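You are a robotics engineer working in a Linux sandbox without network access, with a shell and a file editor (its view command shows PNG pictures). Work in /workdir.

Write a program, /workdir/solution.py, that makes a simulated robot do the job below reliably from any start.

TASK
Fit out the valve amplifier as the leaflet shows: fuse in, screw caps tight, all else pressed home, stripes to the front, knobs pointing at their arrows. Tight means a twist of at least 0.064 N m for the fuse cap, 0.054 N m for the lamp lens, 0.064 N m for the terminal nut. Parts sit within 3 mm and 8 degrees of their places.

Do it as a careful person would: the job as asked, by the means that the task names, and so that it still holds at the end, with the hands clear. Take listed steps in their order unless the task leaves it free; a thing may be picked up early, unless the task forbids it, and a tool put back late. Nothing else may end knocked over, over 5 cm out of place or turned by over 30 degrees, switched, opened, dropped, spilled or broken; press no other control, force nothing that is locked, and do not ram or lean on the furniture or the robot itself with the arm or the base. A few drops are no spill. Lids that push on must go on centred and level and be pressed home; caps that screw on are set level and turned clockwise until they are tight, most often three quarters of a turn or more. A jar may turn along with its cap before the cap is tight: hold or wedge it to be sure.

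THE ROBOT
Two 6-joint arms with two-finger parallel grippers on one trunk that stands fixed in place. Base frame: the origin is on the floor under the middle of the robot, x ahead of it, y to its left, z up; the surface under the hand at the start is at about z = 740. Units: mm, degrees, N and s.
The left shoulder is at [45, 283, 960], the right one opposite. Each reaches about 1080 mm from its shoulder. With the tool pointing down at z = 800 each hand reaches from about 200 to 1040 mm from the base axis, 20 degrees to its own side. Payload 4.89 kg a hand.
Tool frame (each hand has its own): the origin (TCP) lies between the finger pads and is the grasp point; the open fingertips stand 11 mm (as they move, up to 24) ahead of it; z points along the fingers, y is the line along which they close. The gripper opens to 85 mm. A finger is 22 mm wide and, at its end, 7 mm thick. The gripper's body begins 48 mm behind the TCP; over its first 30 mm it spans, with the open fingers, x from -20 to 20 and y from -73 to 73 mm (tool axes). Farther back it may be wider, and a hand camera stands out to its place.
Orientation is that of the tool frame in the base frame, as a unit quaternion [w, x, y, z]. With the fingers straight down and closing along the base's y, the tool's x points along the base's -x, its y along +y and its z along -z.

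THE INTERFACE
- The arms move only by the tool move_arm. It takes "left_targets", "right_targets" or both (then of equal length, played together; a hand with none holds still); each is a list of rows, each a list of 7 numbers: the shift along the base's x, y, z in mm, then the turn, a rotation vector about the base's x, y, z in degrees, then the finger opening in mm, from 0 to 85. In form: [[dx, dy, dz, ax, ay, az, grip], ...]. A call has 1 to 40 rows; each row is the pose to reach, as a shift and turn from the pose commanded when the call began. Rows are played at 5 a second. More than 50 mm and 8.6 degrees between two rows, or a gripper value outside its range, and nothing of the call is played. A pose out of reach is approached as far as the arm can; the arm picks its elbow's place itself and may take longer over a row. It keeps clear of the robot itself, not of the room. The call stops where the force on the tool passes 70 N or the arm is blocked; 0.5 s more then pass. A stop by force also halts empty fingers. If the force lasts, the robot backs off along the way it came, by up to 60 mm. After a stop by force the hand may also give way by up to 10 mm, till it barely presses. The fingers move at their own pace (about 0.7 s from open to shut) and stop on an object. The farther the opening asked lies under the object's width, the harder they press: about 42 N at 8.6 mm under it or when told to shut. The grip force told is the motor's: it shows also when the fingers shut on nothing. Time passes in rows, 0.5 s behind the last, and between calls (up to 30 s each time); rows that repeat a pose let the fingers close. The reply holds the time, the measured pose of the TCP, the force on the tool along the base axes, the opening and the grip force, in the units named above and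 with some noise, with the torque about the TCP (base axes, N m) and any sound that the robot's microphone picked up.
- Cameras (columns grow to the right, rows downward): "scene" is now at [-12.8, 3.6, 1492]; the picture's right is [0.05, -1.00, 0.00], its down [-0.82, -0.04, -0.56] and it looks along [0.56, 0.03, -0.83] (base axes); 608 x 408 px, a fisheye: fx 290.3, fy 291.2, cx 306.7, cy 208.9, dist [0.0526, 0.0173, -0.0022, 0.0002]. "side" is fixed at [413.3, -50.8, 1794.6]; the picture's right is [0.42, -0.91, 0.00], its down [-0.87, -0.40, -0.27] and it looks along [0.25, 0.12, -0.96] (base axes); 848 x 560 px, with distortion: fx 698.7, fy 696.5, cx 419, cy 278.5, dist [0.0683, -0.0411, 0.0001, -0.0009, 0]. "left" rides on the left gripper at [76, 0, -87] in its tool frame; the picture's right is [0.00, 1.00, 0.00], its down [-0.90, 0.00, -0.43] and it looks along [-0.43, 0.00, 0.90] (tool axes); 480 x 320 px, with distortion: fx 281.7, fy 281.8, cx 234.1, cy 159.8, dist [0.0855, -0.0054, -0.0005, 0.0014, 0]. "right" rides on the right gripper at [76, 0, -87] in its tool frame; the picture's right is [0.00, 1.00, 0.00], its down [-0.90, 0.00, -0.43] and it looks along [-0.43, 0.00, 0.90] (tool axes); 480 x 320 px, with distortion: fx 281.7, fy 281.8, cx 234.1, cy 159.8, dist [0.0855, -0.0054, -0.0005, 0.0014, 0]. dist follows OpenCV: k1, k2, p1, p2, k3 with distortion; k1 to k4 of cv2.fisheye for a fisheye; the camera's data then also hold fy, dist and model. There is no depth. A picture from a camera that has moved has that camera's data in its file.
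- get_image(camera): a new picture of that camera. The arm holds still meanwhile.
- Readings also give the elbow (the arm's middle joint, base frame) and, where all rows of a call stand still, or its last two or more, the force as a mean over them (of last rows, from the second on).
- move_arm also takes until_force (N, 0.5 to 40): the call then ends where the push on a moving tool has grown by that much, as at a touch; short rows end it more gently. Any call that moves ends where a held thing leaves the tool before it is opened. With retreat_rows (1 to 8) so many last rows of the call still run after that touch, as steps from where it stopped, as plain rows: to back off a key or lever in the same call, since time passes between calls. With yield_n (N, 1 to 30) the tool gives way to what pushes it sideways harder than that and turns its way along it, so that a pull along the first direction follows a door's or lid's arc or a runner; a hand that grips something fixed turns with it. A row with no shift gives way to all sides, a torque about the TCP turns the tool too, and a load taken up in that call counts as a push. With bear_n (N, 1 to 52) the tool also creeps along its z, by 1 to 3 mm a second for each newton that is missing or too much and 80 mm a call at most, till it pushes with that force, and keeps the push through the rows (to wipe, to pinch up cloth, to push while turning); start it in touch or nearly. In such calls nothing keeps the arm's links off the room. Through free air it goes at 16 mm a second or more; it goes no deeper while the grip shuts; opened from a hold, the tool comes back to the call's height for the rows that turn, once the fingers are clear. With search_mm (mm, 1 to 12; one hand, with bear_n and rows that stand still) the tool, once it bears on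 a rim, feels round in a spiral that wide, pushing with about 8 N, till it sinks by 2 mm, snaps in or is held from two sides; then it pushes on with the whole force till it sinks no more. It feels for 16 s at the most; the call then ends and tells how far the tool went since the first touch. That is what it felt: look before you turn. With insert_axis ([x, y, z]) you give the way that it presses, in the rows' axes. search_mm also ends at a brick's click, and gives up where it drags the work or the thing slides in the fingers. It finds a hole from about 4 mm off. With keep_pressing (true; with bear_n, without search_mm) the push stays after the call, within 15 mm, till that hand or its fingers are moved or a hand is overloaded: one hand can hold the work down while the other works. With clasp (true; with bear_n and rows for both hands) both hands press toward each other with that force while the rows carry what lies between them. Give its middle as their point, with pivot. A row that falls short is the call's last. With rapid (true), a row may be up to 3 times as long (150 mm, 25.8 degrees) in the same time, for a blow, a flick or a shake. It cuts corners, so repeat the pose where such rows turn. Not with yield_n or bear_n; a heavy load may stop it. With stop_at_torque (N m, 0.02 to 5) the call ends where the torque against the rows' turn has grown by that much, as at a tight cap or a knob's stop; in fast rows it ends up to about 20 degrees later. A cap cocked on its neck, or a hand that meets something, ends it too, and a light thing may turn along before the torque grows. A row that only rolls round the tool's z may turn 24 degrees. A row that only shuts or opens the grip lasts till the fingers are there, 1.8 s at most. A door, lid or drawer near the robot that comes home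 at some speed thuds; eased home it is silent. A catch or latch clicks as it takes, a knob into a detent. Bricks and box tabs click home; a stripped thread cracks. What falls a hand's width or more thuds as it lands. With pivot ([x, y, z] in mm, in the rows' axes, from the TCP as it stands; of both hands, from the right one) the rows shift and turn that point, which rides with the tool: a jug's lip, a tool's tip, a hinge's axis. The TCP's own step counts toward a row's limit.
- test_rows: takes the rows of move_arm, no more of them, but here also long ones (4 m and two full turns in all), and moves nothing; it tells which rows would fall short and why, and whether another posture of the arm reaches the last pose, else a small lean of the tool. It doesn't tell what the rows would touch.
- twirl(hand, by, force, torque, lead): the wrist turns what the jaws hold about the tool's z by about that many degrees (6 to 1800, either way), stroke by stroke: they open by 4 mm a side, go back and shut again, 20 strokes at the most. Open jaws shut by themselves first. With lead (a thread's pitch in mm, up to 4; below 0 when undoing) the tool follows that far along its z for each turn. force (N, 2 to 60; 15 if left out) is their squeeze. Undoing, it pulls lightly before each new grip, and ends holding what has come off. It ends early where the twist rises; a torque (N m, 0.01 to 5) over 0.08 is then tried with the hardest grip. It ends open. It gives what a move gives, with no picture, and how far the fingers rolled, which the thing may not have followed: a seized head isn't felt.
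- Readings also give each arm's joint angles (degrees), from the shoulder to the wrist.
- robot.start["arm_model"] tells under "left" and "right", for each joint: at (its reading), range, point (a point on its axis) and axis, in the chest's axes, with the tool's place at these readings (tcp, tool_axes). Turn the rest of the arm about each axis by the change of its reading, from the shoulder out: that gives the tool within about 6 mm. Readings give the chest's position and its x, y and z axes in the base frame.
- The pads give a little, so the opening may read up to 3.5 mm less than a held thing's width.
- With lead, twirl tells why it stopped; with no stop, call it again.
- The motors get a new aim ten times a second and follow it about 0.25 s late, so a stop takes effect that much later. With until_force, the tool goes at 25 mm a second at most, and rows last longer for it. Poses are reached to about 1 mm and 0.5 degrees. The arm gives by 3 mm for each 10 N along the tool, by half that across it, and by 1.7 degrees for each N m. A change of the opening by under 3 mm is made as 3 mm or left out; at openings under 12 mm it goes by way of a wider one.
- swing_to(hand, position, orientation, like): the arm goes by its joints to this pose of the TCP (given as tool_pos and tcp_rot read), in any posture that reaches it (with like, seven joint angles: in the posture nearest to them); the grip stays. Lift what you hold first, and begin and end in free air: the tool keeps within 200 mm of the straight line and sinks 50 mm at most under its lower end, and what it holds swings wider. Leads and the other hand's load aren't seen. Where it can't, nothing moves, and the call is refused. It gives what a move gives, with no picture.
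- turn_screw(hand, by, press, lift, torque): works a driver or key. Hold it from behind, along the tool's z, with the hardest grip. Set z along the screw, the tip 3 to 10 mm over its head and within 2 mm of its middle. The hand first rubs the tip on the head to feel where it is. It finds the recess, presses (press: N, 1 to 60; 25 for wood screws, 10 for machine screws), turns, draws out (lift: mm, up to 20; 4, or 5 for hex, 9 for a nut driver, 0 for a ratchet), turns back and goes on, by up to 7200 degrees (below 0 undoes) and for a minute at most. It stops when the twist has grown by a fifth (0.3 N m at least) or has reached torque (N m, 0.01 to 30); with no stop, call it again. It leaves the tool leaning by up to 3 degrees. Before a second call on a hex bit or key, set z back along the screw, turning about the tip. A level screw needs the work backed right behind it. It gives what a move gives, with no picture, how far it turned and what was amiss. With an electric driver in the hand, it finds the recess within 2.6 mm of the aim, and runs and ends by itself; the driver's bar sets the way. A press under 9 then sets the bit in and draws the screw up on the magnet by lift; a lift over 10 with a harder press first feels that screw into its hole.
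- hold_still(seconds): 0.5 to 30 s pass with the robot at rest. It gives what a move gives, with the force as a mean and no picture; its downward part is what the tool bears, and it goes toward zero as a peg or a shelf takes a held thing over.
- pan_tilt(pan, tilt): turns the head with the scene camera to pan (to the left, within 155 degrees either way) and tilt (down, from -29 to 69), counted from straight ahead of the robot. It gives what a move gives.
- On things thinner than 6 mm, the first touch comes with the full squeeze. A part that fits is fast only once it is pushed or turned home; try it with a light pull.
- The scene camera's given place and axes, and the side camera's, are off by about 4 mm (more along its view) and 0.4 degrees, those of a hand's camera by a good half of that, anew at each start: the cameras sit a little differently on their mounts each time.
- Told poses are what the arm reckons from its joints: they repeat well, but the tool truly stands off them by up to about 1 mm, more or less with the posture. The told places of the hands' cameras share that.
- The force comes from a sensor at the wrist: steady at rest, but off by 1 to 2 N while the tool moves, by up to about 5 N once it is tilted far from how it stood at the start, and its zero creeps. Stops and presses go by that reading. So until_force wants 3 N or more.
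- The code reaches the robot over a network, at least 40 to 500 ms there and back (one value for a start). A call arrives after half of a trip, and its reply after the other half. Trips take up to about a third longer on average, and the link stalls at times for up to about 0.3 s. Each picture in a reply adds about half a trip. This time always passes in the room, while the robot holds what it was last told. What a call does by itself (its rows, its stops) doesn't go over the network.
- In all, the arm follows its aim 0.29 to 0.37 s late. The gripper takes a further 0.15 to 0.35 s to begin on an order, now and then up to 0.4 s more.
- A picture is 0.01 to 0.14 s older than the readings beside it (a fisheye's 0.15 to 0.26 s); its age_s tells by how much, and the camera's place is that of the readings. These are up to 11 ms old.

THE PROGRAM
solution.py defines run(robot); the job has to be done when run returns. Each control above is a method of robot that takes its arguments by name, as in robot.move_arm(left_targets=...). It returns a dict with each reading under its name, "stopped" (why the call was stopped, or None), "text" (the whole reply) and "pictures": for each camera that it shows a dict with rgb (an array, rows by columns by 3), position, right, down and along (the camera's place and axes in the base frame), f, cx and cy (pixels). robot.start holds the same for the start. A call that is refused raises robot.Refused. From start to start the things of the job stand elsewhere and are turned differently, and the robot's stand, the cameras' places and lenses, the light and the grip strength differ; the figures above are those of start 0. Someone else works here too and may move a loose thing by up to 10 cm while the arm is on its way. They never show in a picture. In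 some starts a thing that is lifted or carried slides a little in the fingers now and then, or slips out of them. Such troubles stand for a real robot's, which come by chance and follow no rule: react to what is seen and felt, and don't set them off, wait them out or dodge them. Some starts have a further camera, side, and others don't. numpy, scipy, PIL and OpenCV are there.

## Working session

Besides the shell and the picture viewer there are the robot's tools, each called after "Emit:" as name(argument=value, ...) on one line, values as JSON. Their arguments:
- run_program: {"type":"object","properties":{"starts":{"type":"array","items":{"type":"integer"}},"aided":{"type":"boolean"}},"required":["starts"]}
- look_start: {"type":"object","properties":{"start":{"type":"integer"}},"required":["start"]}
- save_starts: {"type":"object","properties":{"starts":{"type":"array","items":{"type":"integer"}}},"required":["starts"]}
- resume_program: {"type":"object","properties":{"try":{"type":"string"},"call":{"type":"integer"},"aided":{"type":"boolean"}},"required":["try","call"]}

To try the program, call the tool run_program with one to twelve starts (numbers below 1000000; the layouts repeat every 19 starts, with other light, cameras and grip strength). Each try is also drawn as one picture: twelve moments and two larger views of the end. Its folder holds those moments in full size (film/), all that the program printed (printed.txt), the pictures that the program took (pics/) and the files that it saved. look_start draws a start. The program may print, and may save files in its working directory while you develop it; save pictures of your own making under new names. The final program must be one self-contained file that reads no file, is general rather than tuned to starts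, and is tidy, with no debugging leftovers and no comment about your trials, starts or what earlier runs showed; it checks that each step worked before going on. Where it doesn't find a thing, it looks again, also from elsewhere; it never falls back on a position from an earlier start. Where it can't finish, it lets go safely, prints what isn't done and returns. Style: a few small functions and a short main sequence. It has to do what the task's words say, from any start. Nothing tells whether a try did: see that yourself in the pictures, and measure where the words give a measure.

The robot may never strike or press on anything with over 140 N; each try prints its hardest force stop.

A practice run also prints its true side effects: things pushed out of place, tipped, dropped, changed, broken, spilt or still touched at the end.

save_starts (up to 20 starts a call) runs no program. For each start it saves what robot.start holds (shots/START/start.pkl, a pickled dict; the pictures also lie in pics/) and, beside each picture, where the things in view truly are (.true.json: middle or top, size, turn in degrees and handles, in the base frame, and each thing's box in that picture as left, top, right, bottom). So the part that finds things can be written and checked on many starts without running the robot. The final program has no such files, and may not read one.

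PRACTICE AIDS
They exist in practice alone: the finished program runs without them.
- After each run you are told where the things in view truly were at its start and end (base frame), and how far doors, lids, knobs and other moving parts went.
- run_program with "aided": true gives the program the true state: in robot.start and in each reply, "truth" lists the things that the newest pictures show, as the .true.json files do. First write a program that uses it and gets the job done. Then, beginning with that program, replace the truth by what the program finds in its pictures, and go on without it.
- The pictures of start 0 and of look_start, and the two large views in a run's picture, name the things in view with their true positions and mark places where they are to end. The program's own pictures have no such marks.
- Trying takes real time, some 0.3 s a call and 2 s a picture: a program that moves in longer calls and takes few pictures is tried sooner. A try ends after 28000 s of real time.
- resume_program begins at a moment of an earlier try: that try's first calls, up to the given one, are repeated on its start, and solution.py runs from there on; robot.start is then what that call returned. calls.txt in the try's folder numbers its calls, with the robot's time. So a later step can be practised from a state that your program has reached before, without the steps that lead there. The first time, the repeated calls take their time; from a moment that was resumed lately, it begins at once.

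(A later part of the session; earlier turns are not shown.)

```bash
cd /workdir/dev; cat g_plan.py h_skills.py i_main.py
```

```text
# ---------------------------------------------------------------- planning

@dataclass
class Move:
    """Take the part with this stance, and bring it to the target pose."""
    arm: Arm
    pick: np.ndarray
    width: float
    opening: float
    target: np.ndarray
    cost: float


def grasps(part):
    """Rows of stance, width and cost for all the ways in which the fingers may hold the part where it is."""
    kind, ways = part.kind, []
    if part.lies:
        top, length = bearing(part.place[:3, 2]), kind.height + kind.pins
        for share, turn, lean in product((0.5, 0.62, 0.38, 0.75), (0, 180), (0, 15, 25, 35, 45, 55, -15, -25, -35, -45, -55)):
            ways.append((share * kind.height, top + turn, lean, 2 * kind.radius, 8 * abs(share - 0.55)))
        for turn, lean in product((90, -90), (0, 15, -15, 30, -30)) if length < 72 else ():
            ways.append((length / 2 - kind.pins, top + turn, lean, length, 4))
    else:
        leans = (0, 2, -2, 4, -4) if kind.lead else (0, 8, -8, 20, -20)
        for hold, turn, lean in product(kind.holds, np.arange(kind.flats / 2, 360, kind.flats or 15), leans):
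            cost = 3 * kind.holds.index(hold) + 3 * (lean != 0) + abs(lean) / (2 if kind.lead else 8)
            ways.append((hold, bearing(part.place[:3, 0]) + turn, lean, 2 * kind.radius, cost))
    along, heading, lean, width, cost = np.array(ways, float).T
    corner, cosine = 11 * np.abs(np.sin(np.radians(lean))), np.cos(np.radians(lean))
    depth = np.minimum(7, (kind.radius - min(2.5, kind.radius / 2) - corner) / cosine) if part.lies else 0
    stances = np.c_[carry(part.place, np.outer(along if part.lies else along + corner, UP)), heading, lean]
    return np.c_[backed(stances, fingertip(width) - depth), width, cost]


def standoff(stance, gap, top):
    """How far the hand has to draw back for its fingertips to be well over the level top."""
    lean = np.radians(stance[..., 4])
    return (top + 12 + 11 * np.abs(np.sin(lean)) - stance[..., 2]) / np.cos(lean) + fingertip(gap)


def access(bench, arm, stances, gap, top, lift, solids):
    """The room that the hand has at each stance, when it draws back from there, and when it lifts."""
    room = bench.room(arm, stances, gap, solids)
    for way in [backed(stances, share * standoff(stances, gap, top)) for share in (1, 0.6, 0.3)] + [raised(stances, lift)]:
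        room[room > 0] = np.minimum(room[room > 0], bench.room(arm, way[room > 0], gap, solids))
    return room


def crowding(room):
    return np.where(room > 1.2, 30 / room.clip(1.2, 10), np.inf)


def possible_picks(bench, arm, part, solids):
    """Rows of stance, width, cost and opening for the grasps that the arm can get at."""
    rows, picks = grasps(part), []
    for width, spare in product(np.unique(rows[:, 5]), (14, 7)):
        some, opening = rows[rows[:, 5] == width], min(max(width + spare, 15), 85)
        room = access(bench, arm, some[:, :5], opening, part.top, part.lift, solids)
        cost = some[:, 6] + crowding(room) + arm.strain(some[:, :5]) + 4 * (spare < 10) + (arm is not bench.active)
        picks.append(np.c_[some[:, :6], cost, np.full(len(some), opening)])
    picks = np.vstack(picks)
    return picks[np.isfinite(picks[:, 6])]


def moves_to(bench, arm, part, picks, goal, solids, seat=None):
    """The moves that bring the part to where goal is and into its posture, cheapest first."""
    kind = part.kind
    tilts = (0,) if goal.lies == part.lies else (-90, 90)
    index, turn, tilt = np.array(list(product(range(len(picks)), range(0, 360, 15), tilts)), int).reshape(-1, 3).T
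    holds = inverse(tool_pose(picks[index, :5])) @ part.place
    headings = picks[index, 3] + turn + (0 if part.lies else bearing(goal.place[:3, 0]) - bearing(part.place[:3, 0]))
    puts = np.c_[np.zeros((len(index), 3)), wrap(headings), picks[index, 4] + tilt]
    targets = tool_pose(puts) @ holds
    puts[:, :3] = goal.middle - carry(targets, UP[None] * kind.height / 2)[:, 0]
    targets[:, :3, 3] += puts[:, :3]
    cost = picks[index, 6] + np.abs(puts[:, 4]) / 20
    fits = (np.abs(targets[:, 2, 2] - goal.place[2, 2]) < 0.1) & (np.abs(puts[:, 4]) < 66)
    if seat and kind.period and part.keyed:
        fits &= np.abs(wrap(turn, kind.period)) < 1
        cost += 4 * ((holds[:, :3, 0] @ [1, 0, 0] < 0.55) & bool(kind.mark) & (not kind.flats))
    for width in np.unique(picks[:, 5]):
        some = np.flatnonzero(fits & (picks[index, 5] == width))
        _, sample, same = np.unique(puts[some].round(), axis=0, return_index=True, return_inverse=True)
        stances = puts[some[sample]]
        room = access(bench, arm, stances, width + 9, goal.top, seat.entry + 10 if seat else goal.lift, solids)
        cost[some] += (crowding(room) + arm.strain(stances))[same.ravel()]
    order = [i for i in np.argsort(cost) if fits[i] and np.isfinite(cost[i])]
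    _, firsts = np.unique(np.round(bearing(targets[order, :3, 2 if goal.lies else 0]) / 45), return_index=True)
    return [Move(arm, picks[index[i], :5], *picks[index[i], [5, 7]], targets[i], cost[i]) for i in np.take(order, np.sort(firsts))]


def open_spots(bench, near, solids):
    """A few places on the table, among the known things, with much room round them."""
    spots = level_grid(*BENCH, TABLE, 15).reshape(-1, 3)
    spots = spots[bench.area.find_simplex(spots[:, :2]) >= 0]
    room = np.minimum(clearance(solids, spots + 10 * UP, enough=100), bench.clutter.distance(spots + 10 * UP))
    worth, chosen = np.where(room > 40, room - 0.1 * np.linalg.norm(spots - near, axis=1), -np.inf), []
    while len(chosen) < 6 and np.isfinite(worth.max()):
        chosen.append(spots[worth.argmax()])
        worth[np.linalg.norm(spots - chosen[-1], axis=1) < 80] = -np.inf
    return chosen


def resting_places(bench, part, seat, lies, solids):
    """Where the part may wait between two grasps: on the table, or with its pins in a hole of the rack."""
    kind = part.kind
    if kind.pins and not lies:
        holes = RACK_HOLES if kind is CAPACITOR else [(x, y, z) for k, x, y, z in RACK_STOCK if k is kind]
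        rests = [Part(kind, bench.rack @ upright(hole)) for hole in holes]
        return [rest for rest in rests if clearance(solids, rest.middle[None])[0] > kind.radius]
    spots = open_spots(bench, (part.middle + seat.place(bench.chassis)[:3, 3]) / 2, solids)
    return [Part(kind, lying_pose(kind, spot + UP * kind.radius, 0) if lies else upright(spot)) for spot in spots]


def first_move(bench, part, seat, regrasps, solids):
    """The first move of a way into the seat with so many regrasps, or None."""
    if part.lies and not regrasps:
        return None
    picks = [(arm, possible_picks(bench, arm, part, solids)) for arm in bench.arms]

    def moves(goal, seat=None):
        found = [move for arm, rows in picks if len(rows) for move in moves_to(bench, arm, part, rows, goal, solids, seat)]
        return sorted(found, key=lambda move: move.cost)[:4]

    if not regrasps:
        return next(iter(moves(Part(part.kind, seat.place(bench.chassis)), seat)), None)
    rests = resting_places(bench, part, seat, part.lies and regrasps > 1, solids)
    for move in sorted((move for rest in rests for move in moves(rest)), key=lambda move: move.cost)[:12]:
        if first_move(bench, Part(part.kind, move.target, keyed=part.keyed and not part.lies), seat, regrasps - 1, solids):
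            return move


# ---------------------------------------------------------------- looking closely

PLAIN = 0.3     # the contrast from which a stripe or pointer counts as seen


def locate(bench, part, views):
    """Correct a loose part's pose by close views."""
    solids, seen = bench.solids(part), replace(part)
    if seen.refit(views, 6, solids) < 15 or seen.quality < 0.2:
        bench.doubts.append(replace(part))
        raise Trouble(f"the {part.kind.name} is not where it was seen")
    part.place = seen.place


def read_mark(part, view, solids):
    """Turn a standing part's pose to where the view shows its mark; returns how squarely that was seen, 0 to 1."""
    if part.lies or not part.kind.mark:
        return 0
    contrast, turn = part.mark_in(view, solids)
    turned = part.place @ upright(0, turn)
    square = abs(unit((view.eye - part.middle)[:2]) @ turned[:2, 0]) * (contrast > PLAIN)
    if square > 0.8 or square > 0 and (abs(turn) > 12 or not part.keyed):
        part.place, part.keyed = turned, True
    return square


def find_mark(bench, part):
    """Go round a standing part until its mark has been seen from straight ahead."""
    front, glimpses = bearing(np.array([300, 0, 0]) - part.middle), 0
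    for angle in (0, 120, -120, 60, -60, 180, 0):
        side = part.place[:3, 0] if part.keyed else spoke(front + angle)
        if part.kind.flats:
            side = 0.4 * side * np.sign(side @ spoke(front))
        view = bench.look_at(part.middle, UP + 1.2 * side, 150, part)
        locate(bench, part, [view])
        square = read_mark(part, view, bench.solids(part))
        glimpses += square > 0
        if square > 0.8 or glimpses > 1:
            return
    bench.doubts.append(replace(part))
    raise Trouble(f"the mark of the {part.kind.name} is not to be seen")


def find_bottom(bench, part):
    """Look at both ends of a lying part: its bottom is the darker one."""
    views = [bench.look_at(part.middle, UP + side * part.place[:3, 2], 160, part) for side in (-1, 1)]
    locate(bench, part, views)
    places = part.place, part.flipped()
    shades = [Part(part.kind, place).end_shade(views, bench.solids(part)) for place in places]
    part.place = places[np.argmin([-0.9 if shade is None else shade for shade in shades])]


def refit_chassis(bench, view, covers):
    """The chassis's pose as this very view shows it, which takes out the arm's own error."""
    covers = covers + [solid for solid in bench.solids()[1:]]
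    moves = np.vstack([SLIDING, SHIFTS[2]]) * [[1], [1], [0.3], [0.4]]
    chassis, quality, seen = fit([view], lambda eye: DECK_MARKS, bench.chassis, moves, 3, covers=covers)
    if seen > 25 and quality < 0.3:
        raise Trouble("the chassis is not where it was seen")
    return chassis if seen > 25 else bench.chassis


# ---------------------------------------------------------------- handling

def pick_up(bench, part, move):
    """Take the part as planned and lift it; declines if a last look shows it to lie otherwise."""
    arm, planned = move.arm, replace(part)
    hold = inverse(tool_pose(move.pick)) @ part.place
    bench.travel(arm, backed(move.pick, standoff(move.pick, move.opening, part.top)), move.opening)
    view = arm.look()
    locate(bench, part, [view])
    read_mark(part, view, bench.solids(part))
    if np.linalg.norm(part.middle - planned.middle) > 3 or np.linalg.norm(turn_between(planned.place, part.place)) > 8:
        return False
    pick = stance_of(part.place @ inverse(hold))
    arm.glide(backed(pick, standoff(pick, move.opening, part.top)))
    if arm.feel(pick, 6, 4):
        raise Trouble(f"the fingers met something on their way to the {part.kind.name}")
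    arm.set_grip(0)
    if not -4.5 < arm.gap - move.width < 3:
        arm.set_grip(move.opening)
        bench.doubts.append(replace(part))
        raise Trouble(f"the fingers did not close on the {part.kind.name}")
    hold[::2, 3] += carry(inverse(arm.tool), pick[:3])[::2]
    bench.loose.remove(part)
    arm.load, arm.hold, arm.origin = part, hold, part.place
    if arm.feel(raised(arm.stance, part.lift), 15, 4):
        raise Trouble(f"the {part.kind.name} sticks")
    return True


def lower_into(arm, place, slack, snaps=False):
    """Feel the held part down to within slack of its place, searching round where it meets a rim."""
    kind, hover = arm.load.kind, arm.stance[2]
    for turn, spread in [(0, 3), (0, 6)] + [(7, 3), (-7, 3)] * (snaps and kind.pins > 0):
        goal = arm.stance_for(place @ upright(0, turn))
        arm.glide(raised(goal, hover - goal[2]))
        arm.snapped = False
        if arm.sink(goal[2], 9 if snaps and kind.pins else 5) < slack or arm.search(spread):
            if snaps and not arm.snapped:
                arm.sink(goal[2], 18, 1)
            if arm.snapped or arm.stance[2] - goal[2] < slack or not kind.pins:
                return
        arm.rise(hover - arm.stance[2])
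    raise Trouble(f"the {kind.name} does not go in")


def release(arm):
    """Open the fingers and draw them back from what they held."""
    part, arm.load = arm.load, None
    arm.set_grip(max(arm.gap + 9, 15))
    arm.glide(backed(arm.stance, standoff(arm.stance, arm.gap, part.top)), 15)


def set_down(bench, arm, place):
    """Stand or lay the held part on the table or in the rack."""
    part = arm.load
    rest = Part(part.kind, place)
    bench.travel(arm, raised(arm.stance_for(place), rest.lift))
    if rest.lift > 14:
        lower_into(arm, place, 7)
    else:
        arm.sink(arm.stance_for(place)[2] - 6, 4)
    part.place[2, 3] = place[2, 3]
    bench.loose.append(part)
    release(arm)


def screw_tight(arm, seat):
    """Turn the held part down its thread until the twist has risen."""
    part, arm.load, rolled = arm.load, None, 0
    for _ in range(6):
        reply = arm.read(arm.robot.twirl(hand=arm.side, by=1800, force=15, torque=0.1, lead=part.kind.lead))
        arm.grip, rolled = arm.gap, rolled + abs(reply["fingers rolled"])
        tight = "torque" in (reply["stopped"] or "")
        if tight and abs(reply["fingers rolled"]) < 45:
            break
    arm.rise(standoff(arm.stance, arm.gap, part.top))
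    if not tight or rolled < 0.5 * 360 * seat.turns:
        raise Trouble(f"the {part.kind.name} did not screw down")


def fingertip_over(bench, point, solids, headings=range(0, 360, 15), way=0 * UP):
    """The arm and the stance that best set the shut fingertips on the point and can go that way from there."""
    heading, lean = np.array(list(product(headings, (0, 8, -8, 16, -16, 25, -25))), float).T
    stances = np.c_[np.tile(point, (len(lean), 1)), heading, lean]
    stances[:, :3] -= (tool_pose(stances)[:, :3, 0] * 9 * np.sign(lean)[:, None])
    stances, options = backed(stances, fingertip(0)), []
    for arm in bench.arms:
        room = np.min([bench.room(arm, stances + np.r_[shift, 0, 0], 0, solids) for shift in (-2 * UP, 30 * UP, way)], 0)
        cost = crowding(room) + arm.strain(stances) + np.abs(lean) + 4 * (arm is not bench.active)
        cost += np.abs(wrap(heading - arm.stance[3])) / 200
        options.append((cost.min(), arm, stances[cost.argmin()]))
    cost, arm, stance = min(options, key=lambda option: option[0])
    if not np.isfinite(cost):
        raise Trouble("no fingertip gets there")
    return arm, stance


def press(bench, seat, chassis, force):
    """Press on the top of what is in the seat; returns how far above home it stands."""
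    top = carry(seat.place(chassis), UP * seat.kind.height)
    arm, stance = fingertip_over(bench, top, [s for s in bench.solids() if s.distance(top) > 12])
    bench.travel(arm, raised(stance, 22), 0)
    height = arm.sink(stance[2], force)
    arm.rise(22 - height)
    return height


def install(bench, arm, seat, target):
    """Bring the held part into its seat, make it fast, and feel that it is home."""
    part, kind = arm.load, seat.kind
    bench.travel(arm, raised(arm.stance_for(seat.place(bench.chassis, target)), seat.entry + 12))
    view = arm.look()
    chassis = refit_chassis(bench, view, part.solids())
    read_mark(part, view, [])
    arm.hold = inverse(arm.tool) @ part.place
    lower_into(arm, seat.place(chassis, target), seat.slack, seat.snaps)
    if seat.turns:
        screw_tight(arm, seat)
    else:
        release(arm)
    bench.fitted.append(seat)
    if abs(press(bench, seat, chassis, 25 if seat.snaps else 4)) > 2.5:
        bench.fitted.remove(seat)
        raise Trouble(f"the {kind.name} is not home")


def roll_out(bench, part):
    """Roll a hemmed-in part toward more room, under the shut fingertips."""
    solids, across = bench.solids(part), np.cross(part.place[:3, 2], UP)
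    ahead = [part.middle + np.outer([20, 40, 60], way) for way in (across, -across)]
    rooms = [np.minimum(clearance(solids, points, enough=80), bench.clutter.distance(points)).sum() for points in ahead]
    way = across if rooms[0] > rooms[1] else -across
    start = part.middle + UP * part.kind.radius - 7 * way
    arm, stance = fingertip_over(bench, start, solids, bearing(way) + np.array([0, 180]), 30 * way)
    bench.travel(arm, raised(stance, 20), 0)
    arm.sink(stance[2], 3, 1)
    arm.feel(arm.stance + np.r_[30 * way - UP, 0, 0], 12)
    arm.rise(20)
    part.place = nudged(part.place, np.r_[15 * way, 0, 0, 0])


def let_go(bench):
    """After a trouble: put back what the hand holds, and draw the hand clear."""
    arm = bench.active
    if arm is None:
        return
    with suppress(Trouble):
        arm.glide(raised(arm.stance, 20) if arm.load else backed(arm.stance, 40), 10)
    with suppress(Trouble):
        if arm.load:
            set_down(bench, arm, arm.origin)
    with suppress(Trouble):
        if arm.load:
            arm.sink(TABLE, 4, 3)
            release(arm)


# ---------------------------------------------------------------- the job

def fill(bench, seat):
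    """Bring one part into this seat, by way of as few regrasps as may be."""
    parts = [part for part in bench.loose if part.kind is seat.kind]
    if not parts:
        raise Trouble(f"no {seat.kind.name} is to be seen")
    part, fresh = min(parts, key=lambda part: (part.lies, part.middle[0])), True
    for _ in range(10):
        if part.lies and fresh:
            find_bottom(bench, part)
        elif not part.lies and part.kind.mark and not part.keyed:
            find_mark(bench, part)
        plans = ((regrasps, first_move(bench, part, seat, regrasps, bench.solids(part))) for regrasps in range(3))
        regrasps, move = next((plan for plan in plans if plan[1]), (0, None))
        fresh = True
        if move is None and part.lies:
            roll_out(bench, part)
        elif move is None:
            break
        elif not pick_up(bench, part, move):
            fresh = False
        elif regrasps:
            set_down(bench, move.arm, move.target)
        else:
            return install(bench, move.arm, seat, move.target)
    raise Trouble(f"the {seat.kind.name} cannot be brought to its seat")


def run(robot):
    bench = Bench(robot)
    for _ in range(16):
        try:
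            bench.survey()
            for seat in SEATS:
                if seat not in bench.fitted:
                    fill(bench, seat)
            break
        except (Trouble, robot.Refused) as trouble:
            print(f"Looking again: {trouble}.")
            let_go(bench)
    for arm in bench.arms:
        with suppress(Trouble):
            bench.park(arm)
    undone = [seat.kind.name for seat in SEATS if seat not in bench.fitted]
    print("Not done: " + ", ".join(undone) if undone else "The amplifier is fitted out.")
```

```bash
cd /workdir/dev; cat z_dev.py; cat vw.py; cat cl.py; cat t22.py
```

```text
# ================================================================ DEV ONLY
import pickle, json, os, sys, time, traceback, functools
np.set_printoptions(precision=1, suppress=True, linewidth=200)
CFG = json.load(open('/workdir/dev/cfg.json'))
LOG = open('log.txt', 'w'); META = open('views.pkl', 'wb')
class D: n = 0; t = 0; depth = 0; truth = []; bench = None; troubles = 0; T0 = time.time(); tag = ''
def log(*a): print(f'{D.n:4d} {D.t:6.0f} ' + ' ' * D.depth, *a, file=LOG, flush=True)
NAMES = {'knob': 'pointer knob', 'capacitor': 'filter capacitor', 'fuse': 'cartridge fuse', 'rectifier': 'rectifier valve'}
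def centre(p): return carry(p.place, UP * (p.kind.height - p.kind.pins) / 2)
def vs(p):
    name = NAMES.get(p.kind.name, p.kind.name)
    ts = [t for t in D.truth if t['name'] == name or ('nut' in name and 'nut' in t['name'])]
    s = f"{p.kind.name} {centre(p)} {'L%.0f' % bearing(p.place[:3, 2]) if p.lies else 'S%.0f' % bearing(p.place[:3, 0])} q{p.quality:.2f}"
    if ts:
        t = min(ts, key=lambda t: np.linalg.norm(t['centre'] - centre(p)))
        s += f" | err {centre(p) - t['centre']} " + (f"yaw {t['yaw']:.0f}" if p.lies else f"dyaw {wrap(bearing(p.place[:3, 0]) - 90 - t['yaw']):.0f}") + f" tilt {t['tilt']}"
    return s
class Proxy:
    def __init__(s, r): s.r = r; s.start = r.start; s.Refused = r.Refused
    def __getattr__(s, k):
        f = getattr(s.r, k)
        def g(**o):
            r = f(**o); D.n += 1; D.t = r.get('t', D.t)
            if k == 'get_image': D.truth = r.get('truth', []); p = dict(r['pictures'][o['camera']]); p['jpg'] = cv2.imencode('.jpg', p.pop('rgb'), [cv2.IMWRITE_JPEG_QUALITY, 98, cv2.IMWRITE_JPEG_SAMPLING_FACTOR, cv2.IMWRITE_JPEG_SAMPLING_FACTOR_444])[1]; D.pic = p
            if r.get('heard'): log('heard', r['heard'])
            if k == 'twirl': log('twirl', r.get('fingers rolled'), r.get('strokes'), (r['stopped'] or '')[:80], r[o['hand'] + '_tool_pos'])
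            elif 'search_mm' in o: log('search', [k for k in o if 'targ' in k][0][:1], r[[k for k in o if 'targ' in k][0][:-7] + 'tool_pos'], r[[k for k in o if 'targ' in k][0][:-7] + 'contact_force'], (r['stopped'] or '').split(':')[-1].split(';')[0], [v for k, v in r.items() if 'went' in k])
            elif r.get('stopped') and 'until_force' not in o: log('STOP', r['stopped'][:200])
            D.last = r
            return r
        return g
def watch(owner, name, before=None, after=None):
    f = getattr(owner, name) if owner else globals()[name]
    @functools.wraps(f)
    def g(*a, **o):
        if before: log(name, before(*a, **o)); D.depth += 1
        old, D.tag = D.tag, name if not owner else D.tag
        try: r = f(*a, **o)
        finally: D.depth -= bool(before); D.tag = old
        if after:
            s = after(r, *a, **o)
            if s is not None: log(name, '->', s)
        return r
    setattr(owner, name, g) if owner else globals().__setitem__(name, g)
def dump(p): return p.kind.name, p.place.copy()
def _look(v, arm):
    b = D.bench
    pickle.dump(dict(n=D.n, pic=D.pic, side=arm.side, tool=arm.tool, gap=arm.gap, mount=arm.mount, tag=D.tag, truth=D.truth, chassis=b.chassis, rack=b.rack,
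                     loose=[dump(p) for p in b.loose], fitted=[SEATS.index(s) for s in b.fitted], load=arm.load and dump(arm.load)), META); META.flush()
def _fill(b, seat):
    D.bench = b
    st = dict(n=D.n, chassis=b.chassis, rack=b.rack, cloud=b.cloud, area=b.area.points, loose=[(*dump(p), p.keyed) for p in b.loose], fitted=[SEATS.index(s) for s in b.fitted],
              arms=[(a.mount, a.grip) for a in b.arms], active=b.active and b.arms.index(b.active))
    pickle.dump(st, open(f'state{D.n}.pkl', 'wb'))
    return f'=========== {SEATS.index(seat)} {seat.kind.name} real {time.time() - D.T0:.0f} cpu {time.process_time():.0f}'
def _let(b):
    D.troubles += 1; e = sys.exc_info()[1]
    log('TROUBLE', e, [f'{f.name}' for f in traceback.extract_tb(e.__traceback__) if f.name != 'g'])
    if D.troubles > CFG.get('troubles', 3): raise SystemExit
    return ''
def _chassis(r, b, v, c):
    t = [t for t in D.truth if 'chassis' in t['name']]
    return f"{(r - b.chassis)[:3, 3]} {wrap(bearing(r[:3, 0]) - bearing(b.chassis[:3, 0])):.1f} q{D.fit[1]:.2f} n{D.fit[2]}" + (f" err {r[:2, 3] - t[0]['centre'][:2]}" if t else '') + ' HELD ' + vs(v.arm.load) + f' gap {v.arm.gap}'
def _init(r, b, robot): D.bench = b
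watch(Bench, '__init__', None, _init)
watch(Arm, 'look', None, _look)
watch(None, 'fit', None, lambda r, *a, **o: setattr(D, 'fit', r))
watch(Bench, 'survey', lambda b: '', lambda r, b: f"chassis {b.chassis[:2, 3]} {bearing(b.chassis[:3, 0]):.1f} rack {b.rack[:2, 3]} {bearing(b.rack[:3, 0]):.1f} cloud {len(b.cloud)} " + '; '.join(f"{p.kind.name} {p.middle[0]:.0f},{p.middle[1]:.0f}{'L' * int(p.lies)} {p.score:.2f}*{p.quality:.2f}" for p in b.loose if p.score).replace('screening ', ''))
watch(Bench, 'merit', None, lambda r, b, p, v: f'{p.kind.name} {p.middle} {p.lies} {r:.2f}' if r > .05 else None)
watch(None, 'fill', _fill)
watch(None, 'let_go', _let)
watch(Part, 'refit', None, lambda r, p, *a, **o: f'{vs(p)} n{r}' if D.tag in ('locate', 'refit_load', 'check') else None)
watch(None, 'locate'); watch(None, 'find_mark', lambda *a: ''); watch(None, 'find_bottom', lambda *a: '', lambda r, b, p: vs(p))
watch(Part, 'mark_in', None, lambda r, *a: f'{r[0]:.2f} {r[1]:.1f}')
watch(Part, 'end_shade', None, lambda r, *a: f'{r}'[:6])
watch(None, 'refit_chassis', None, _chassis)
watch(None, 'pick_up', lambda b, p, m: f'{m.arm.side} {m.pick} w{m.width:.0f} o{m.opening:.0f} c{m.cost:.1f} to {m.target[:3, 3]}')
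watch(None, 'set_down', lambda b, a, p: f'{a.stance_for(p)}')
watch(None, 'install', lambda *a: '')
watch(None, 'roll_out', lambda b, p: vs(p))
watch(Arm, 'sink', None, lambda r, a, l, f, *x: f"{r:.1f} F{f} {a.stance} {D.last[a.side + '_contact_force']}")
watch(None, 'press', lambda *a: '')
if CFG.get('offset'):
    _low = lower_into
    def lower_into(arm, place, *a):
        d = CFG['offset'] * spoke(np.random.uniform(0, 360)); log('offset', d, 'aim', arm.stance_for(place))
        return _low(arm, nudged(place, np.r_[d, 0, 0, 0]), *a)
_run = run
def run(robot):
    if CFG.get('state'):
        st = pickle.load(open(CFG['state'], 'rb')); K = {s.kind.name: s.kind for s in SEATS}; real = Bench.survey; D.n = st['n']
        def once(b):
            Bench.survey = real
            b.chassis, b.rack, b.cloud, b.area = st['chassis'], st['rack'], st['cloud'], Delaunay(st['area']); b.clutter = Clutter(b.cloud)
            b.loose = [Part(K[k], p, kd) for k, p, kd in st['loose']]; b.fitted = [SEATS[i] for i in st['fitted']]
            for a, (m, g) in zip(b.arms, st['arms']): a.mount, a.grip = m, g
            b.active = None if st['active'] is None else b.arms[st['active']]
        Bench.survey = once
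    if CFG.get('seats'): SEATS[:] = [SEATS[i] for i in CFG['seats']]
    try: _run(Proxy(robot))
    except SystemExit: print('dev stop')
    except Exception: log(traceback.format_exc()); print(traceback.format_exc()[-400:])
    log(f'END real {time.time() - D.T0:.0f} cpu {time.process_time():.0f}')
from dv import *
PARTS=('a_core','b_solid','c_things','d_arm','e_parts','f_bench','g_plan','h_skills','i_main')
S=load(*PARTS); K={s.kind.name:s.kind for s in S.SEATS}
def rd(r): return r if '/' in r else glob.glob(f'/workdir/runs/{r.split(":")[0].zfill(3)}_start{r.split(":")[1]}')[0]
def metas(r):
    f=open(rd(r)+'/views.pkl','rb'); out={}
    while True:
        try: m=pickle.load(f); m['dir']=rd(r); out[m['n']]=m
        except EOFError: break
    if 'pic' in m: return out
    fs=[(f[:-5],json.load(open(f))) for f in sorted(glob.glob(rd(r)+'/pics/*_[lr]*t.json'),key=lambda f:int(os.path.basename(f).split('_')[0]))]; i=0
    for m in out.values():
        e=(m['tool']@S.MOUNT)[:3,3]; j=i
        while j<len(fs) and np.linalg.norm(e-fs[j][1]['position'])>1.5: j+=1
        if j<len(fs): m['file']=fs[j][0]; i=j+1
    return out
def view(m):
    if 'pic' in m: p=dict(m['pic']); p['rgb']=cv2.imdecode(p['jpg'],1)
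    else: b=m['file']; p=json.load(open(b+'.json')); p['rgb']=cv2.imread(b+'.png')[...,::-1]
    v=S.View(p,types.SimpleNamespace(mount=m['mount'],tool=m['tool'],gap=m['gap'],side=m['side'])); v.name=f"{m['dir'].split('start')[1]}:{m['n']}"; return v
def parts(m): return [S.Part(K[k],p) for k,p in m['loose']+([m['load']] if m['load'] else [])]
def focus(m,v):
    if m['load']: return S.Part(K[m['load'][0]],m['load'][1])
    return min(parts(m),key=lambda p:np.linalg.norm(v.project(p.middle)-(240,140)))
def tile(m,over=True,size=300,sc=3,part=None):
    v=view(m); p=part or focus(m,v)
    return draw(S,v,[(lambda e:S.lathe_outline(p.kind.profile,e),p.place)] if over else [],sc,crop=(p.middle,size) if size else None)
if __name__=='__main__':
    M=metas(sys.argv[1]); o=dict(a.split('=') for a in sys.argv[2:] if '=' in a); ns=[int(a) for a in sys.argv[2:] if '=' not in a]
    mont([tile(M[min(k for k in M if k>=n)],int(o.get('over',1)),int(o.get('size',300)),float(o.get('sc',3))) for n in ns],int(o.get('cols',4)))
from vw import *
def plot(cloud,parts=(),solids=(),k=.8):
    im=np.zeros((int(760*k),int(1300*k),3),np.uint8); f=lambda q:(int((650-q[1])*k),int((1080-q[0])*k))
    for q in cloud[np.argsort(cloud[:,2])][::1]:
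        cv2.circle(im,f(q),1,tuple(int(x) for x in cv2.applyColorMap(np.uint8([[min(255,20+1.5*(q[2]-740))]]),cv2.COLORMAP_JET)[0,0]),-1)
    for s in solids: cv2.polylines(im,[cv2.convexHull(np.array([f(c) for c in s.corners()]))],True,(255,255,255),1)
    return im
if __name__=='__main__':
    ims=[]
    for r in sys.argv[1:]:
        st=pickle.load(open(sorted(glob.glob(rd(r)+'/state*.pkl'))[0],'rb'))
        ims.append(plot(st['cloud'],solids=[s for k,p,_ in st['loose'] for s in S.Part(K[k],p).solids()]+[S.RACK.moved(st['rack']),S.CHASSIS[0].moved(st['chassis'])]))
    mont(ims,1)
from dv import *
import time
S=load('a_core','b_solid','c_things','d_arm','e_parts','f_bench','g_plan')
K={k.name:k for k in vars(S).values() if isinstance(k,S.Kind)}
nm={'pointer knob':'knob','filter capacitor':'capacitor','screening can':'screening can','fuse cap':'fuse cap','lamp lens':'lamp lens'}
SX={19:(750,45),21:(700,-105),25:(790,-105),35:(750,45)}
def bench(s,flip):
    rob=types.SimpleNamespace(start=pickle.load(open(f'/workdir/shots/{s%19}/start.pkl','rb'))); B=S.Bench(rob)
    B.chassis,B.rack=pickle.load(open(f'/tmp/plates{s}.pkl','rb')); P=pickle.load(open(f'/tmp/spots{s}.pkl','rb')); P.sort(key=lambda p:-p[2]*p[3])
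    B.loose=[S.Part(k,B.rack@S.upright((x,y,z),180),keyed=True) for k,x,y,z in S.RACK_STOCK]
    for t in truth(s):
        if t['name'] not in nm: continue
        k=K[nm[t['name']]]; c=np.array(t['centre'])
        if t['tilt']<45: B.loose.append(S.Part(k,S.upright([*c[:2],760 if k.pins else 740],t['yaw']+90),keyed=True)); continue
        p=[p for p in P if p[0]==k.name and p[6] and np.linalg.norm(p[5]-c)<12][0]; q=S.Part(k,p[1])
        back=(c-p[5])@p[1][:3,2]>0 if k.pins else S.spoke(t['yaw'])@p[1][:3,2]>0
        if back^flip: q.place=q.flipped()
        B.loose.append(q)
    for n in ('red nut','black nut'): B.loose.append(S.Part(K[n],[p for p in P if p[0]==n and not p[6]][0][1]))
    if s in SX: B.cloud=np.load(f'cloud{s}.npy')
    else:
        d=B.rack[:3,3]-(700,300,740); d=np.round(d/50)*50; B.cloud=np.load('cloud19.npy'); B.cloud=B.cloud[((B.cloud[:,0]>890)&(abs(B.cloud[:,1]+170)>62))|(B.cloud[:,1]>390)|((B.cloud[:,1]<-255)&(B.cloud[:,0]>725))]+[d[0],d[1],0]
    c=B.cloud; B.cloud=c[S.cKDTree(c).query(c,[30])[0][:,0]<18]; B.sift(B.cloud); B.area=S.Delaunay(np.vstack([x.corners() for x in B.solids()])[:,:2]); return B
if __name__=='__main__':
  for s in map(int,sys.argv[1:]):
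    B=bench(s,False); o=[]; T=time.time()
    for seat in S.SEATS:
        tag=seat.kind.name.split()[-1][:3]+':'
        for it in range(4):
            cands=sorted((p for p in B.loose if p.kind is seat.kind),key=lambda p:p.lies); mv=None
            for d in range(3):
                for p in cands:
                    mv=S.first_move(B,p,seat,d,B.solids(p))
                    if mv: break
                if mv: break
            if not mv: tag+='FAIL'; p=cands[0]; break
            if d or mv.cost>14 or abs(mv.pick[4])>0: tag+=f"{mv.arm.side[0]}{d}({mv.pick[4]:.0f},c{mv.cost:.0f}{',ax' if mv.width>45 else ''})"
            B.active=mv.arm
            if d==0: break
            p.keyed=p.keyed and not p.lies; p.place=mv.target
            if not p.lies and p.kind.mark and not p.keyed: p.place=p.place@S.pose(turn=(0,0,np.random.choice([90,-90]))); p.keyed=True
        B.loose.remove(p); B.fitted.append(seat)
        if tag[-1]!=':': o.append(tag)
    print(s,f'{time.time()-T:.0f}s',*o,flush=True)
```

```bash
cd /workdir/runs; grep -v "merit" 023_start24/log.txt | cut -c1-260 | tail -40
```

```text
   0      0  survey 
 138    228  survey -> chassis [690.5  95.5] -90.0 rack [688.4 350.3] 0.0 cloud 55136 capacitor 475,333L 0.51*0.55; capacitor 476,196L 0.51*0.51; can 761,-129L 0.41*0.37; can 630,-264L 0.42*0.34
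 138    228  fill =========== 0 capacitor real 135 cpu 21
 138    228   find_bottom 
 149    265    refit -> capacitor [478.2 328.1 753.4] L117 q0.44 | err [ 0.2  1.1 -0.6] yaw 27 tilt 90 n178
 149    265    end_shade -> -0.833
 149    265    end_shade -> -0.483
 149    265   find_bottom -> capacitor [478.2 328.1 753.4] L117 q0.55 | err [ 0.2  1.1 -0.6] yaw 27 tilt 90
 149    265   pick_up left [475.6 333.  770.1 297.1   0. ] w27 o41 c8.4 to [491.4 330.7 753.4]
 152    280    refit -> capacitor [478.3 328.2 753.4] L117 q0.47 | err [ 0.3  1.2 -0.6] yaw 27 tilt 90 n88
 156    288   set_down [464.9 325.  770.5  12.1   0. ]
 160    297    sink -> 6.0 F4 [465.5 325.2 770.5  12.2   0.1] [0.1, 0.7, 0.4]
 162    300   find_bottom 
 171    320    refit -> capacitor [474.2 318.3 753.4] L-167 q0.33 | err [ 1.2  1.3 -0.6] yaw -78 tilt 90 n178
 171    320    end_shade -> -1.172
 171    320    end_shade -> -0.290
 171    320   find_bottom -> capacitor [474.2 318.3 753.4] L-167 q0.55 | err [ 1.2  1.3 -0.6] yaw -78 tilt 90
 171    320   pick_up right [ 455.6  314.1  767.  -167.4  -45. ] w27 o41 c15.7 to [653.4 384.3 760. ]
 178    338  TROUBLE the right arm fell short ['run', 'fill', 'pick_up', 'travel', 'glide']
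 178    338  let_go 
 180    341  survey 
 239    440  survey -> chassis [690.2  95.2] -90.0 rack [688.8 350.5] 0.0 cloud 55136 capacitor 468,317L 0.59*0.47; capacitor 476,196L 0.52*0.51; can 761,-129L 0.42*0.37; can 630,-264L 0.41*0.34
 239    440  fill =========== 0 capacitor real 254 cpu 42
 239    440   find_bottom 
 245    463    refit -> capacitor [462.2 314.7 753.4] L12 q0.39 | err [-10.8  -2.3  -0.6] yaw -78 tilt 90 n178
 245    463    end_shade -> -0.641
 245    463    end_shade -> -1.094
 245    463   find_bottom -> capacitor [472.9 317.  753.4] L-168 q0.47 | err [-0.1  0.  -0.6] yaw -78 tilt 90
 245    463   pick_up right [ 454.2  312.9  767.  -167.7  -45. ] w27 o41 c14.8 to [653.8 384.5 760. ]
 248    470  TROUBLE the right arm fell short ['run', 'fill', 'pick_up', 'travel', 'glide']
 248    470  END real 267 cpu 43
```

```bash
cd /workdir/runs; grep -v "merit" 023_start33/log.txt | cut -c1-240 | awk '/rectifier real/{f=1} f' | head -90
```

```text
 392    664  fill =========== 6 rectifier real 437 cpu 45
 392    664   pick_up left [685.9 265.  828.1  45.    0. ] w33 o47 c7.0 to [654.3  46.6 790.2]
 399    680    refit -> rectifier [685.3 265.2 796. ] S-180 q0.46 | err [ 0.3 -0.8  0. ] dyaw 0 tilt 0 n138
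 399    680    mark_in -> 0.05 6.0
 403    688   install 
 408    696    refit_chassis -> [-0.2  0.4  0.1] 0.0 q0.85 n68 err [ 0.4 -0.7] HELD rectifier [654.2  46.4 852.8] S9 q0.00 | err [ 0.2 -0.6  6.8] dyaw 0 tilt 0 gap 30.7
 408    696    mark_in -> 0.18 -0.4
 408    696    offset [-0.8 -0.6  0. ] aim [ 653.9   46.6  859.2 -125.7   -0. ]
 410    700    sink -> 13.2 F9 [ 653.4   46.6  872.4 -126.    -0.3] [1.3, -0.4, -4.7]
 411    718    search l [654.6, 45.5, 869.5] [0.3, 5.6, 5.8]  [[0.9, -1.1, -1.6]]
 415    723    sink -> 13.1 F9 [ 653.4   46.4  872.3 -125.9   -0.5] [1.0, 0.0, -4.4]
 416    741    search l [653.1, 44.8, 869.8] [1.9, 1.5, 6.6]  [[-0.4, -1.1, -1.3]]
 421    747    sink -> 18.6 F9 [ 653.7   45.8  877.8 -118.5    0.2] [0.6, 0.5, 0.5]
 422    764    search l [656.1, 50.5, 877.5] [-3.2, -3.2, 8.1]  [[2.1, 4.7, -0.2]]
 426    769    sink -> 19.4 F9 [ 653.5   46.1  878.6 -133.1    0.4] [0.8, 0.4, 0.8]
 427    786    search l [654.9, 49.2, 876.9] [2.3, -2.0, 6.3]  [[1.6, 3.2, -1.9]]
 429    788  TROUBLE the rectifier does not go in ['run', 'fill', 'install', 'lower_into', 'lower_into']
 429    788  let_go 
 430    789   set_down [685.6 265.5 828.9  45.   -0. ]
 434    798    offset [ 1.  -0.1  0. ] aim [685.6 265.5 828.9  45.   -0. ]
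 436    802    sink -> 5.5 F5 [686.9 265.5 834.4  44.9  -0.3] [0.7, 0.1, 0.6]
 438    805  survey 
 497    882  survey -> chassis [711.6  56.1] 99.2 rack [650.7 298.9] 0.0 cloud 52914 
 497    882  fill =========== 6 rectifier real 630 cpu 50
 497    882   pick_up left [686.4 265.  828.1 404.9   0. ] w33 o47 c7.0 to [654.4  47.1 790. ]
 503    900    refit -> rectifier [688.6 266.9 796. ] S180 q0.45 | err [ 1.6 -1.1 -0. ] dyaw -1 tilt 0 n140
 503    900    mark_in -> 0.24 3.6
 507    909   install 
 512    917    refit_chassis -> [-0.2 -0.1  0.5] 0.1 q0.85 n66 err [ 0.5 -1. ] HELD rectifier [653.9  46.6 852.7] S9 q0.00 | err [-0.1 -1.4 -0.3] dyaw 0 tilt 0 gap 30.7
 512    917    mark_in -> 0.34 -2.3
 512    917    offset [0.1 1.  0. ] aim [ 653.8   46.3  857.8 -125.8    0.3]
 515    922    sink -> 13.2 F9 [ 654.1   48.   871.  -126.     0.3] [0.8, -0.5, 1.1]
 516    924    search l [654.1, 47.3, 863.5] [0.9, -0.1, 0.5]  it sank and bears again, or is held from two sides [[0.1, -0.5, -7.4]]
 517    928    sink -> 3.7 F18 [ 654.3   47.3  861.5 -126.1    1.2] [0.4, 0.2, 0.6]
 519    931    press 
 522    938     heard snap
 522    938     sink -> 0.6 F25 [ 655.1   46.8  901.  -120.     0.3] [-0.2, -0.5, 3.6]
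 524    940  fill =========== 7 output valve real 667 cpu 51
 524    940   pick_up left [755.7 332.9 834.   45.    0. ] w43 o57 c6.0 to [728.6 -30.3 790. ]
 530    950    refit -> output valve [755.9 333.2 807. ] S-180 q0.49 | err [ 0.9 -0.8  0. ] dyaw 0 tilt 0 n162
 530    950    mark_in -> 0.00 -180.0
 534    959   install 
 539    968    refit_chassis -> [-0.4 -0.4 -0.1] 0.1 q0.85 n46 err [ 0.3 -1.3] HELD output valve [728.6 -30.4 862.8] S9 q0.00 | err [ 0.6 -1.4  9.8] dyaw 0 tilt 1 gap 41.2
 539    968    mark_in -> 0.18 2.8
 539    968    offset [-0.9 -0.3  0. ] aim [ 728.1  -31.   864.6 -125.7   -0. ]
 541    972    sink -> 15.1 F9 [ 727.7  -31.1  879.7 -125.9   -0.3] [1.2, 0.2, 0.7]
 542    989    search l [729.8, -30.6, 878.6] [-3.1, -1.0, 6.2]  [[1.6, 1.4, -1.3]]
 546    994    sink -> 16.6 F9 [ 728.2  -30.7  881.2 -125.7   -0.6] [3.3, -1.4, -4.7]
 547   1012    search l [732.1, -31.1, 878.5] [-6.2, 10.5, 7.9]  [[3.0, 0.0, -1.7]]
 549   1013  TROUBLE the left arm fell short ['run', 'fill', 'install', 'lower_into', 'lower_into', 'rise', 'glide']
 549   1013  END real 740 cpu 51
```

```bash
cd /workdir/runs; ls 023_start33 | head -30; grep -nE "^ *(54[5-9])" 023_start33/calls.txt | cut -c1-500; echo; grep -nE "^ *(17[1-9]|24[6-8])" 023_start24/calls.txt | cut -c1-400; tail -5 023_start24/printed.txt
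```

```text
calls.txt
film
film.png
log.txt
pics
printed.txt
solution.py
state135.pkl
state187.pkl
state250.pkl
state275.pkl
state299.pkl
state344.pkl
state392.pkl
state497.pkl
state524.pkl
views.pkl
545:545 991.5 s move_arm
546:546 994.0 s move_arm
547:547 1011.5 s move_arm
548:548 1012.4 s move_arm
549:549 1013.4 s move_arm

171:171 319.9 s get_image
172:172 323.1 s move_arm
173:173 326.5 s move_arm
174:174 327.8 s move_arm
175:175 329.9 s move_arm
176:176 335.1 s move_arm
177:177 337.1 s move_arm
178:178 338.4 s move_arm
179:179 339.6 s move_arm
246:246 466.4 s move_arm
247:247 468.8 s move_arm
248:248 470.0 s move_arm
Looking again: the right arm fell short.
Looking again: the right arm fell short.
dev stop
```

```bash
cd /workdir/runs; grep -v "merit" 023_start23/log.txt | cut -c1-240 | awk '/4 screening can real/{f=1} f' | head -90; echo ------; grep -v "merit" 023_start32/log.txt | cut -c1-240 | awk '/4 screening can real/{f=1} f' | head -60
```

```text
 285    574  fill =========== 4 screening can real 356 cpu 30
 285    574   find_bottom 
 294    594    refit -> screening can [442.2 -88.2 755. ] L77 q0.14 | err [-65.8  25.8   0. ] yaw -87 tilt 90 n160
 294    594  TROUBLE the screening can is not where it was seen ['run', 'fill', 'find_bottom', 'locate']
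 294    594  let_go 
 295    596  survey 
 350    686  survey -> chassis [640.2  94.9] -90.0 rack [600.1 333.7] -2.6 cloud 59223 can 508,-114L 0.43*0.48; can 479,-23L 0.42*0.49
 350    686  fill =========== 4 screening can real 419 cpu 38
 350    686   find_bottom 
 356    708    refit -> screening can [478.5 -22.7 755. ] L74 q0.39 | err [0.5 0.3 0. ] yaw -16 tilt 90 n160
 356    708    end_shade -> -1.440
 356    708    end_shade -> -0.669
 356    708   find_bottom -> screening can [478.5 -22.7 755. ] L74 q0.49 | err [0.5 0.3 0. ] yaw -16 tilt 90
 356    708   pick_up left [480.4 -16.  769.9 254.2  25. ] w30 o44 c12.1 to [450. 160. 740.]
 362    728    refit -> screening can [477.9 -23.4 755. ] L74 q0.55 | err [-0.1 -0.4  0. ] yaw -16 tilt 90 n72
 366    737   set_down [ 442.3  147.   775.1 -120.8  -65. ]
 370    746    sink -> 5.0 F4 [ 442.4  146.9  774.1 -121.   -65.3] [-1.0, 0.9, 3.5]
 372    751   pick_up left [450.2 159.9 793.4  59.    0. ] w30 o44 c6.2 to [637.2 123.8 790. ]
 378    765    refit -> screening can [449.8 158.9 769. ] S59 q0.39 | err [-0.2 -0.1 -0. ] dyaw 83 tilt 0 n62
 382    774   install 
 386    782    refit_chassis -> [ 0.1  0.  -0.6] -0.0 q0.80 n109 err [ 0.3 -0. ] HELD screening can [637.  123.7 881.1] S-75 q0.49 | err [0.  0.7 0.1] dyaw 83 tilt 0 gap 30.0
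 386    782    offset [-0.8 -0.5  0. ] aim [637.3 123.8 843.3 -75.   -0.3]
 388    791    sink -> 1.9 F5 [636.4 123.8 845.2 -74.9  -0.3] [-0.2, 0.3, 0.6]
 389    794    heard snap
 389    794    sink -> 0.8 F18 [636.9 124.  844.1 -74.9  -0.3] [-0.6, 1.8, 0.3]
 391    798    press 
 394    806     sink -> 0.5 F25 [637.4 123.8 871.8 -74.8   0.1] [-0.1, 0.8, 2.1]
 395    807  fill =========== 5 screening can real 492 cpu 44
 395    807   find_bottom 
 405    828    refit -> screening can [ 507.8 -113.4  755. ] L93 q0.42 | err [-0.2  0.6  0. ] yaw -87 tilt 90 n160
 405    828    end_shade -> -1.346
 405    828    end_shade -> -0.557
 405    828   find_bottom -> screening can [ 507.8 -113.4  755. ] L93 q0.48 | err [-0.2  0.6  0. ] yaw -87 tilt 90
 405    828   pick_up left [ 507.5 -106.5  769.9  273.    25. ] w30 o44 c11.1 to [450. -80. 740.]
 408    835    refit -> screening can [ 508.2 -113.5  755. ] L93 q0.49 | err [0.2 0.5 0. ] yaw -87 tilt 90 n72
 412    844   set_down [ 443.2  -93.3  776.6 -117.   -65. ]
 417    854    sink -> 7.5 F4 [ 443.5  -93.3  778.1 -117.2  -65.2] [-0.9, 0.9, 4.7]
 420    860  TROUBLE the left arm fell short ['run', 'fill', 'set_down', 'release', 'glide']
 420    860  END real 523 cpu 48
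------
 297    529  fill =========== 4 screening can real 323 cpu 30
 297    529   find_bottom 
 307    550    refit -> screening can [567.5  44.  755. ] L143 q0.49 | err [-2.5  1.   0. ] yaw 143 tilt 90 n163
 307    550    end_shade -> -0.322
 307    550    end_shade -> -1.848
 307    550   find_bottom -> screening can [567.5  44.  755. ] L-37 q0.47 | err [-2.5  1.   0. ] yaw 143 tilt 90
 307    550   pick_up left [575.   38.3 768.5 -37.3 -35. ] w30 o44 c11.4 to [540.  55. 740.]
 311    559    refit -> screening can [569.4  42.9 755. ] L-37 q0.61 | err [-0.6 -0.1  0. ] yaw 143 tilt 90 n72
 315    567   set_down [528.2  59.9 778.1 -22.3  55. ]
 319    576    sink -> 5.9 F4 [528.6  60.4 778.  -22.3  55. ] [0.4, 0.1, -2.7]
 321    580   pick_up left [540.4  55.5 793.4 -22.3   0. ] w30 o44 c6.2 to [735.9  73.2 789.9]
 321    580  TROUBLE no free way for the left arm ['run', 'fill', 'pick_up', 'travel', 'route']
 321    580  let_go 
 322    583  survey 
 322    583  TROUBLE no free way for the left arm ['run', 'survey', 'park', 'travel', 'route']
 322    583  END real 355 cpu 35
```

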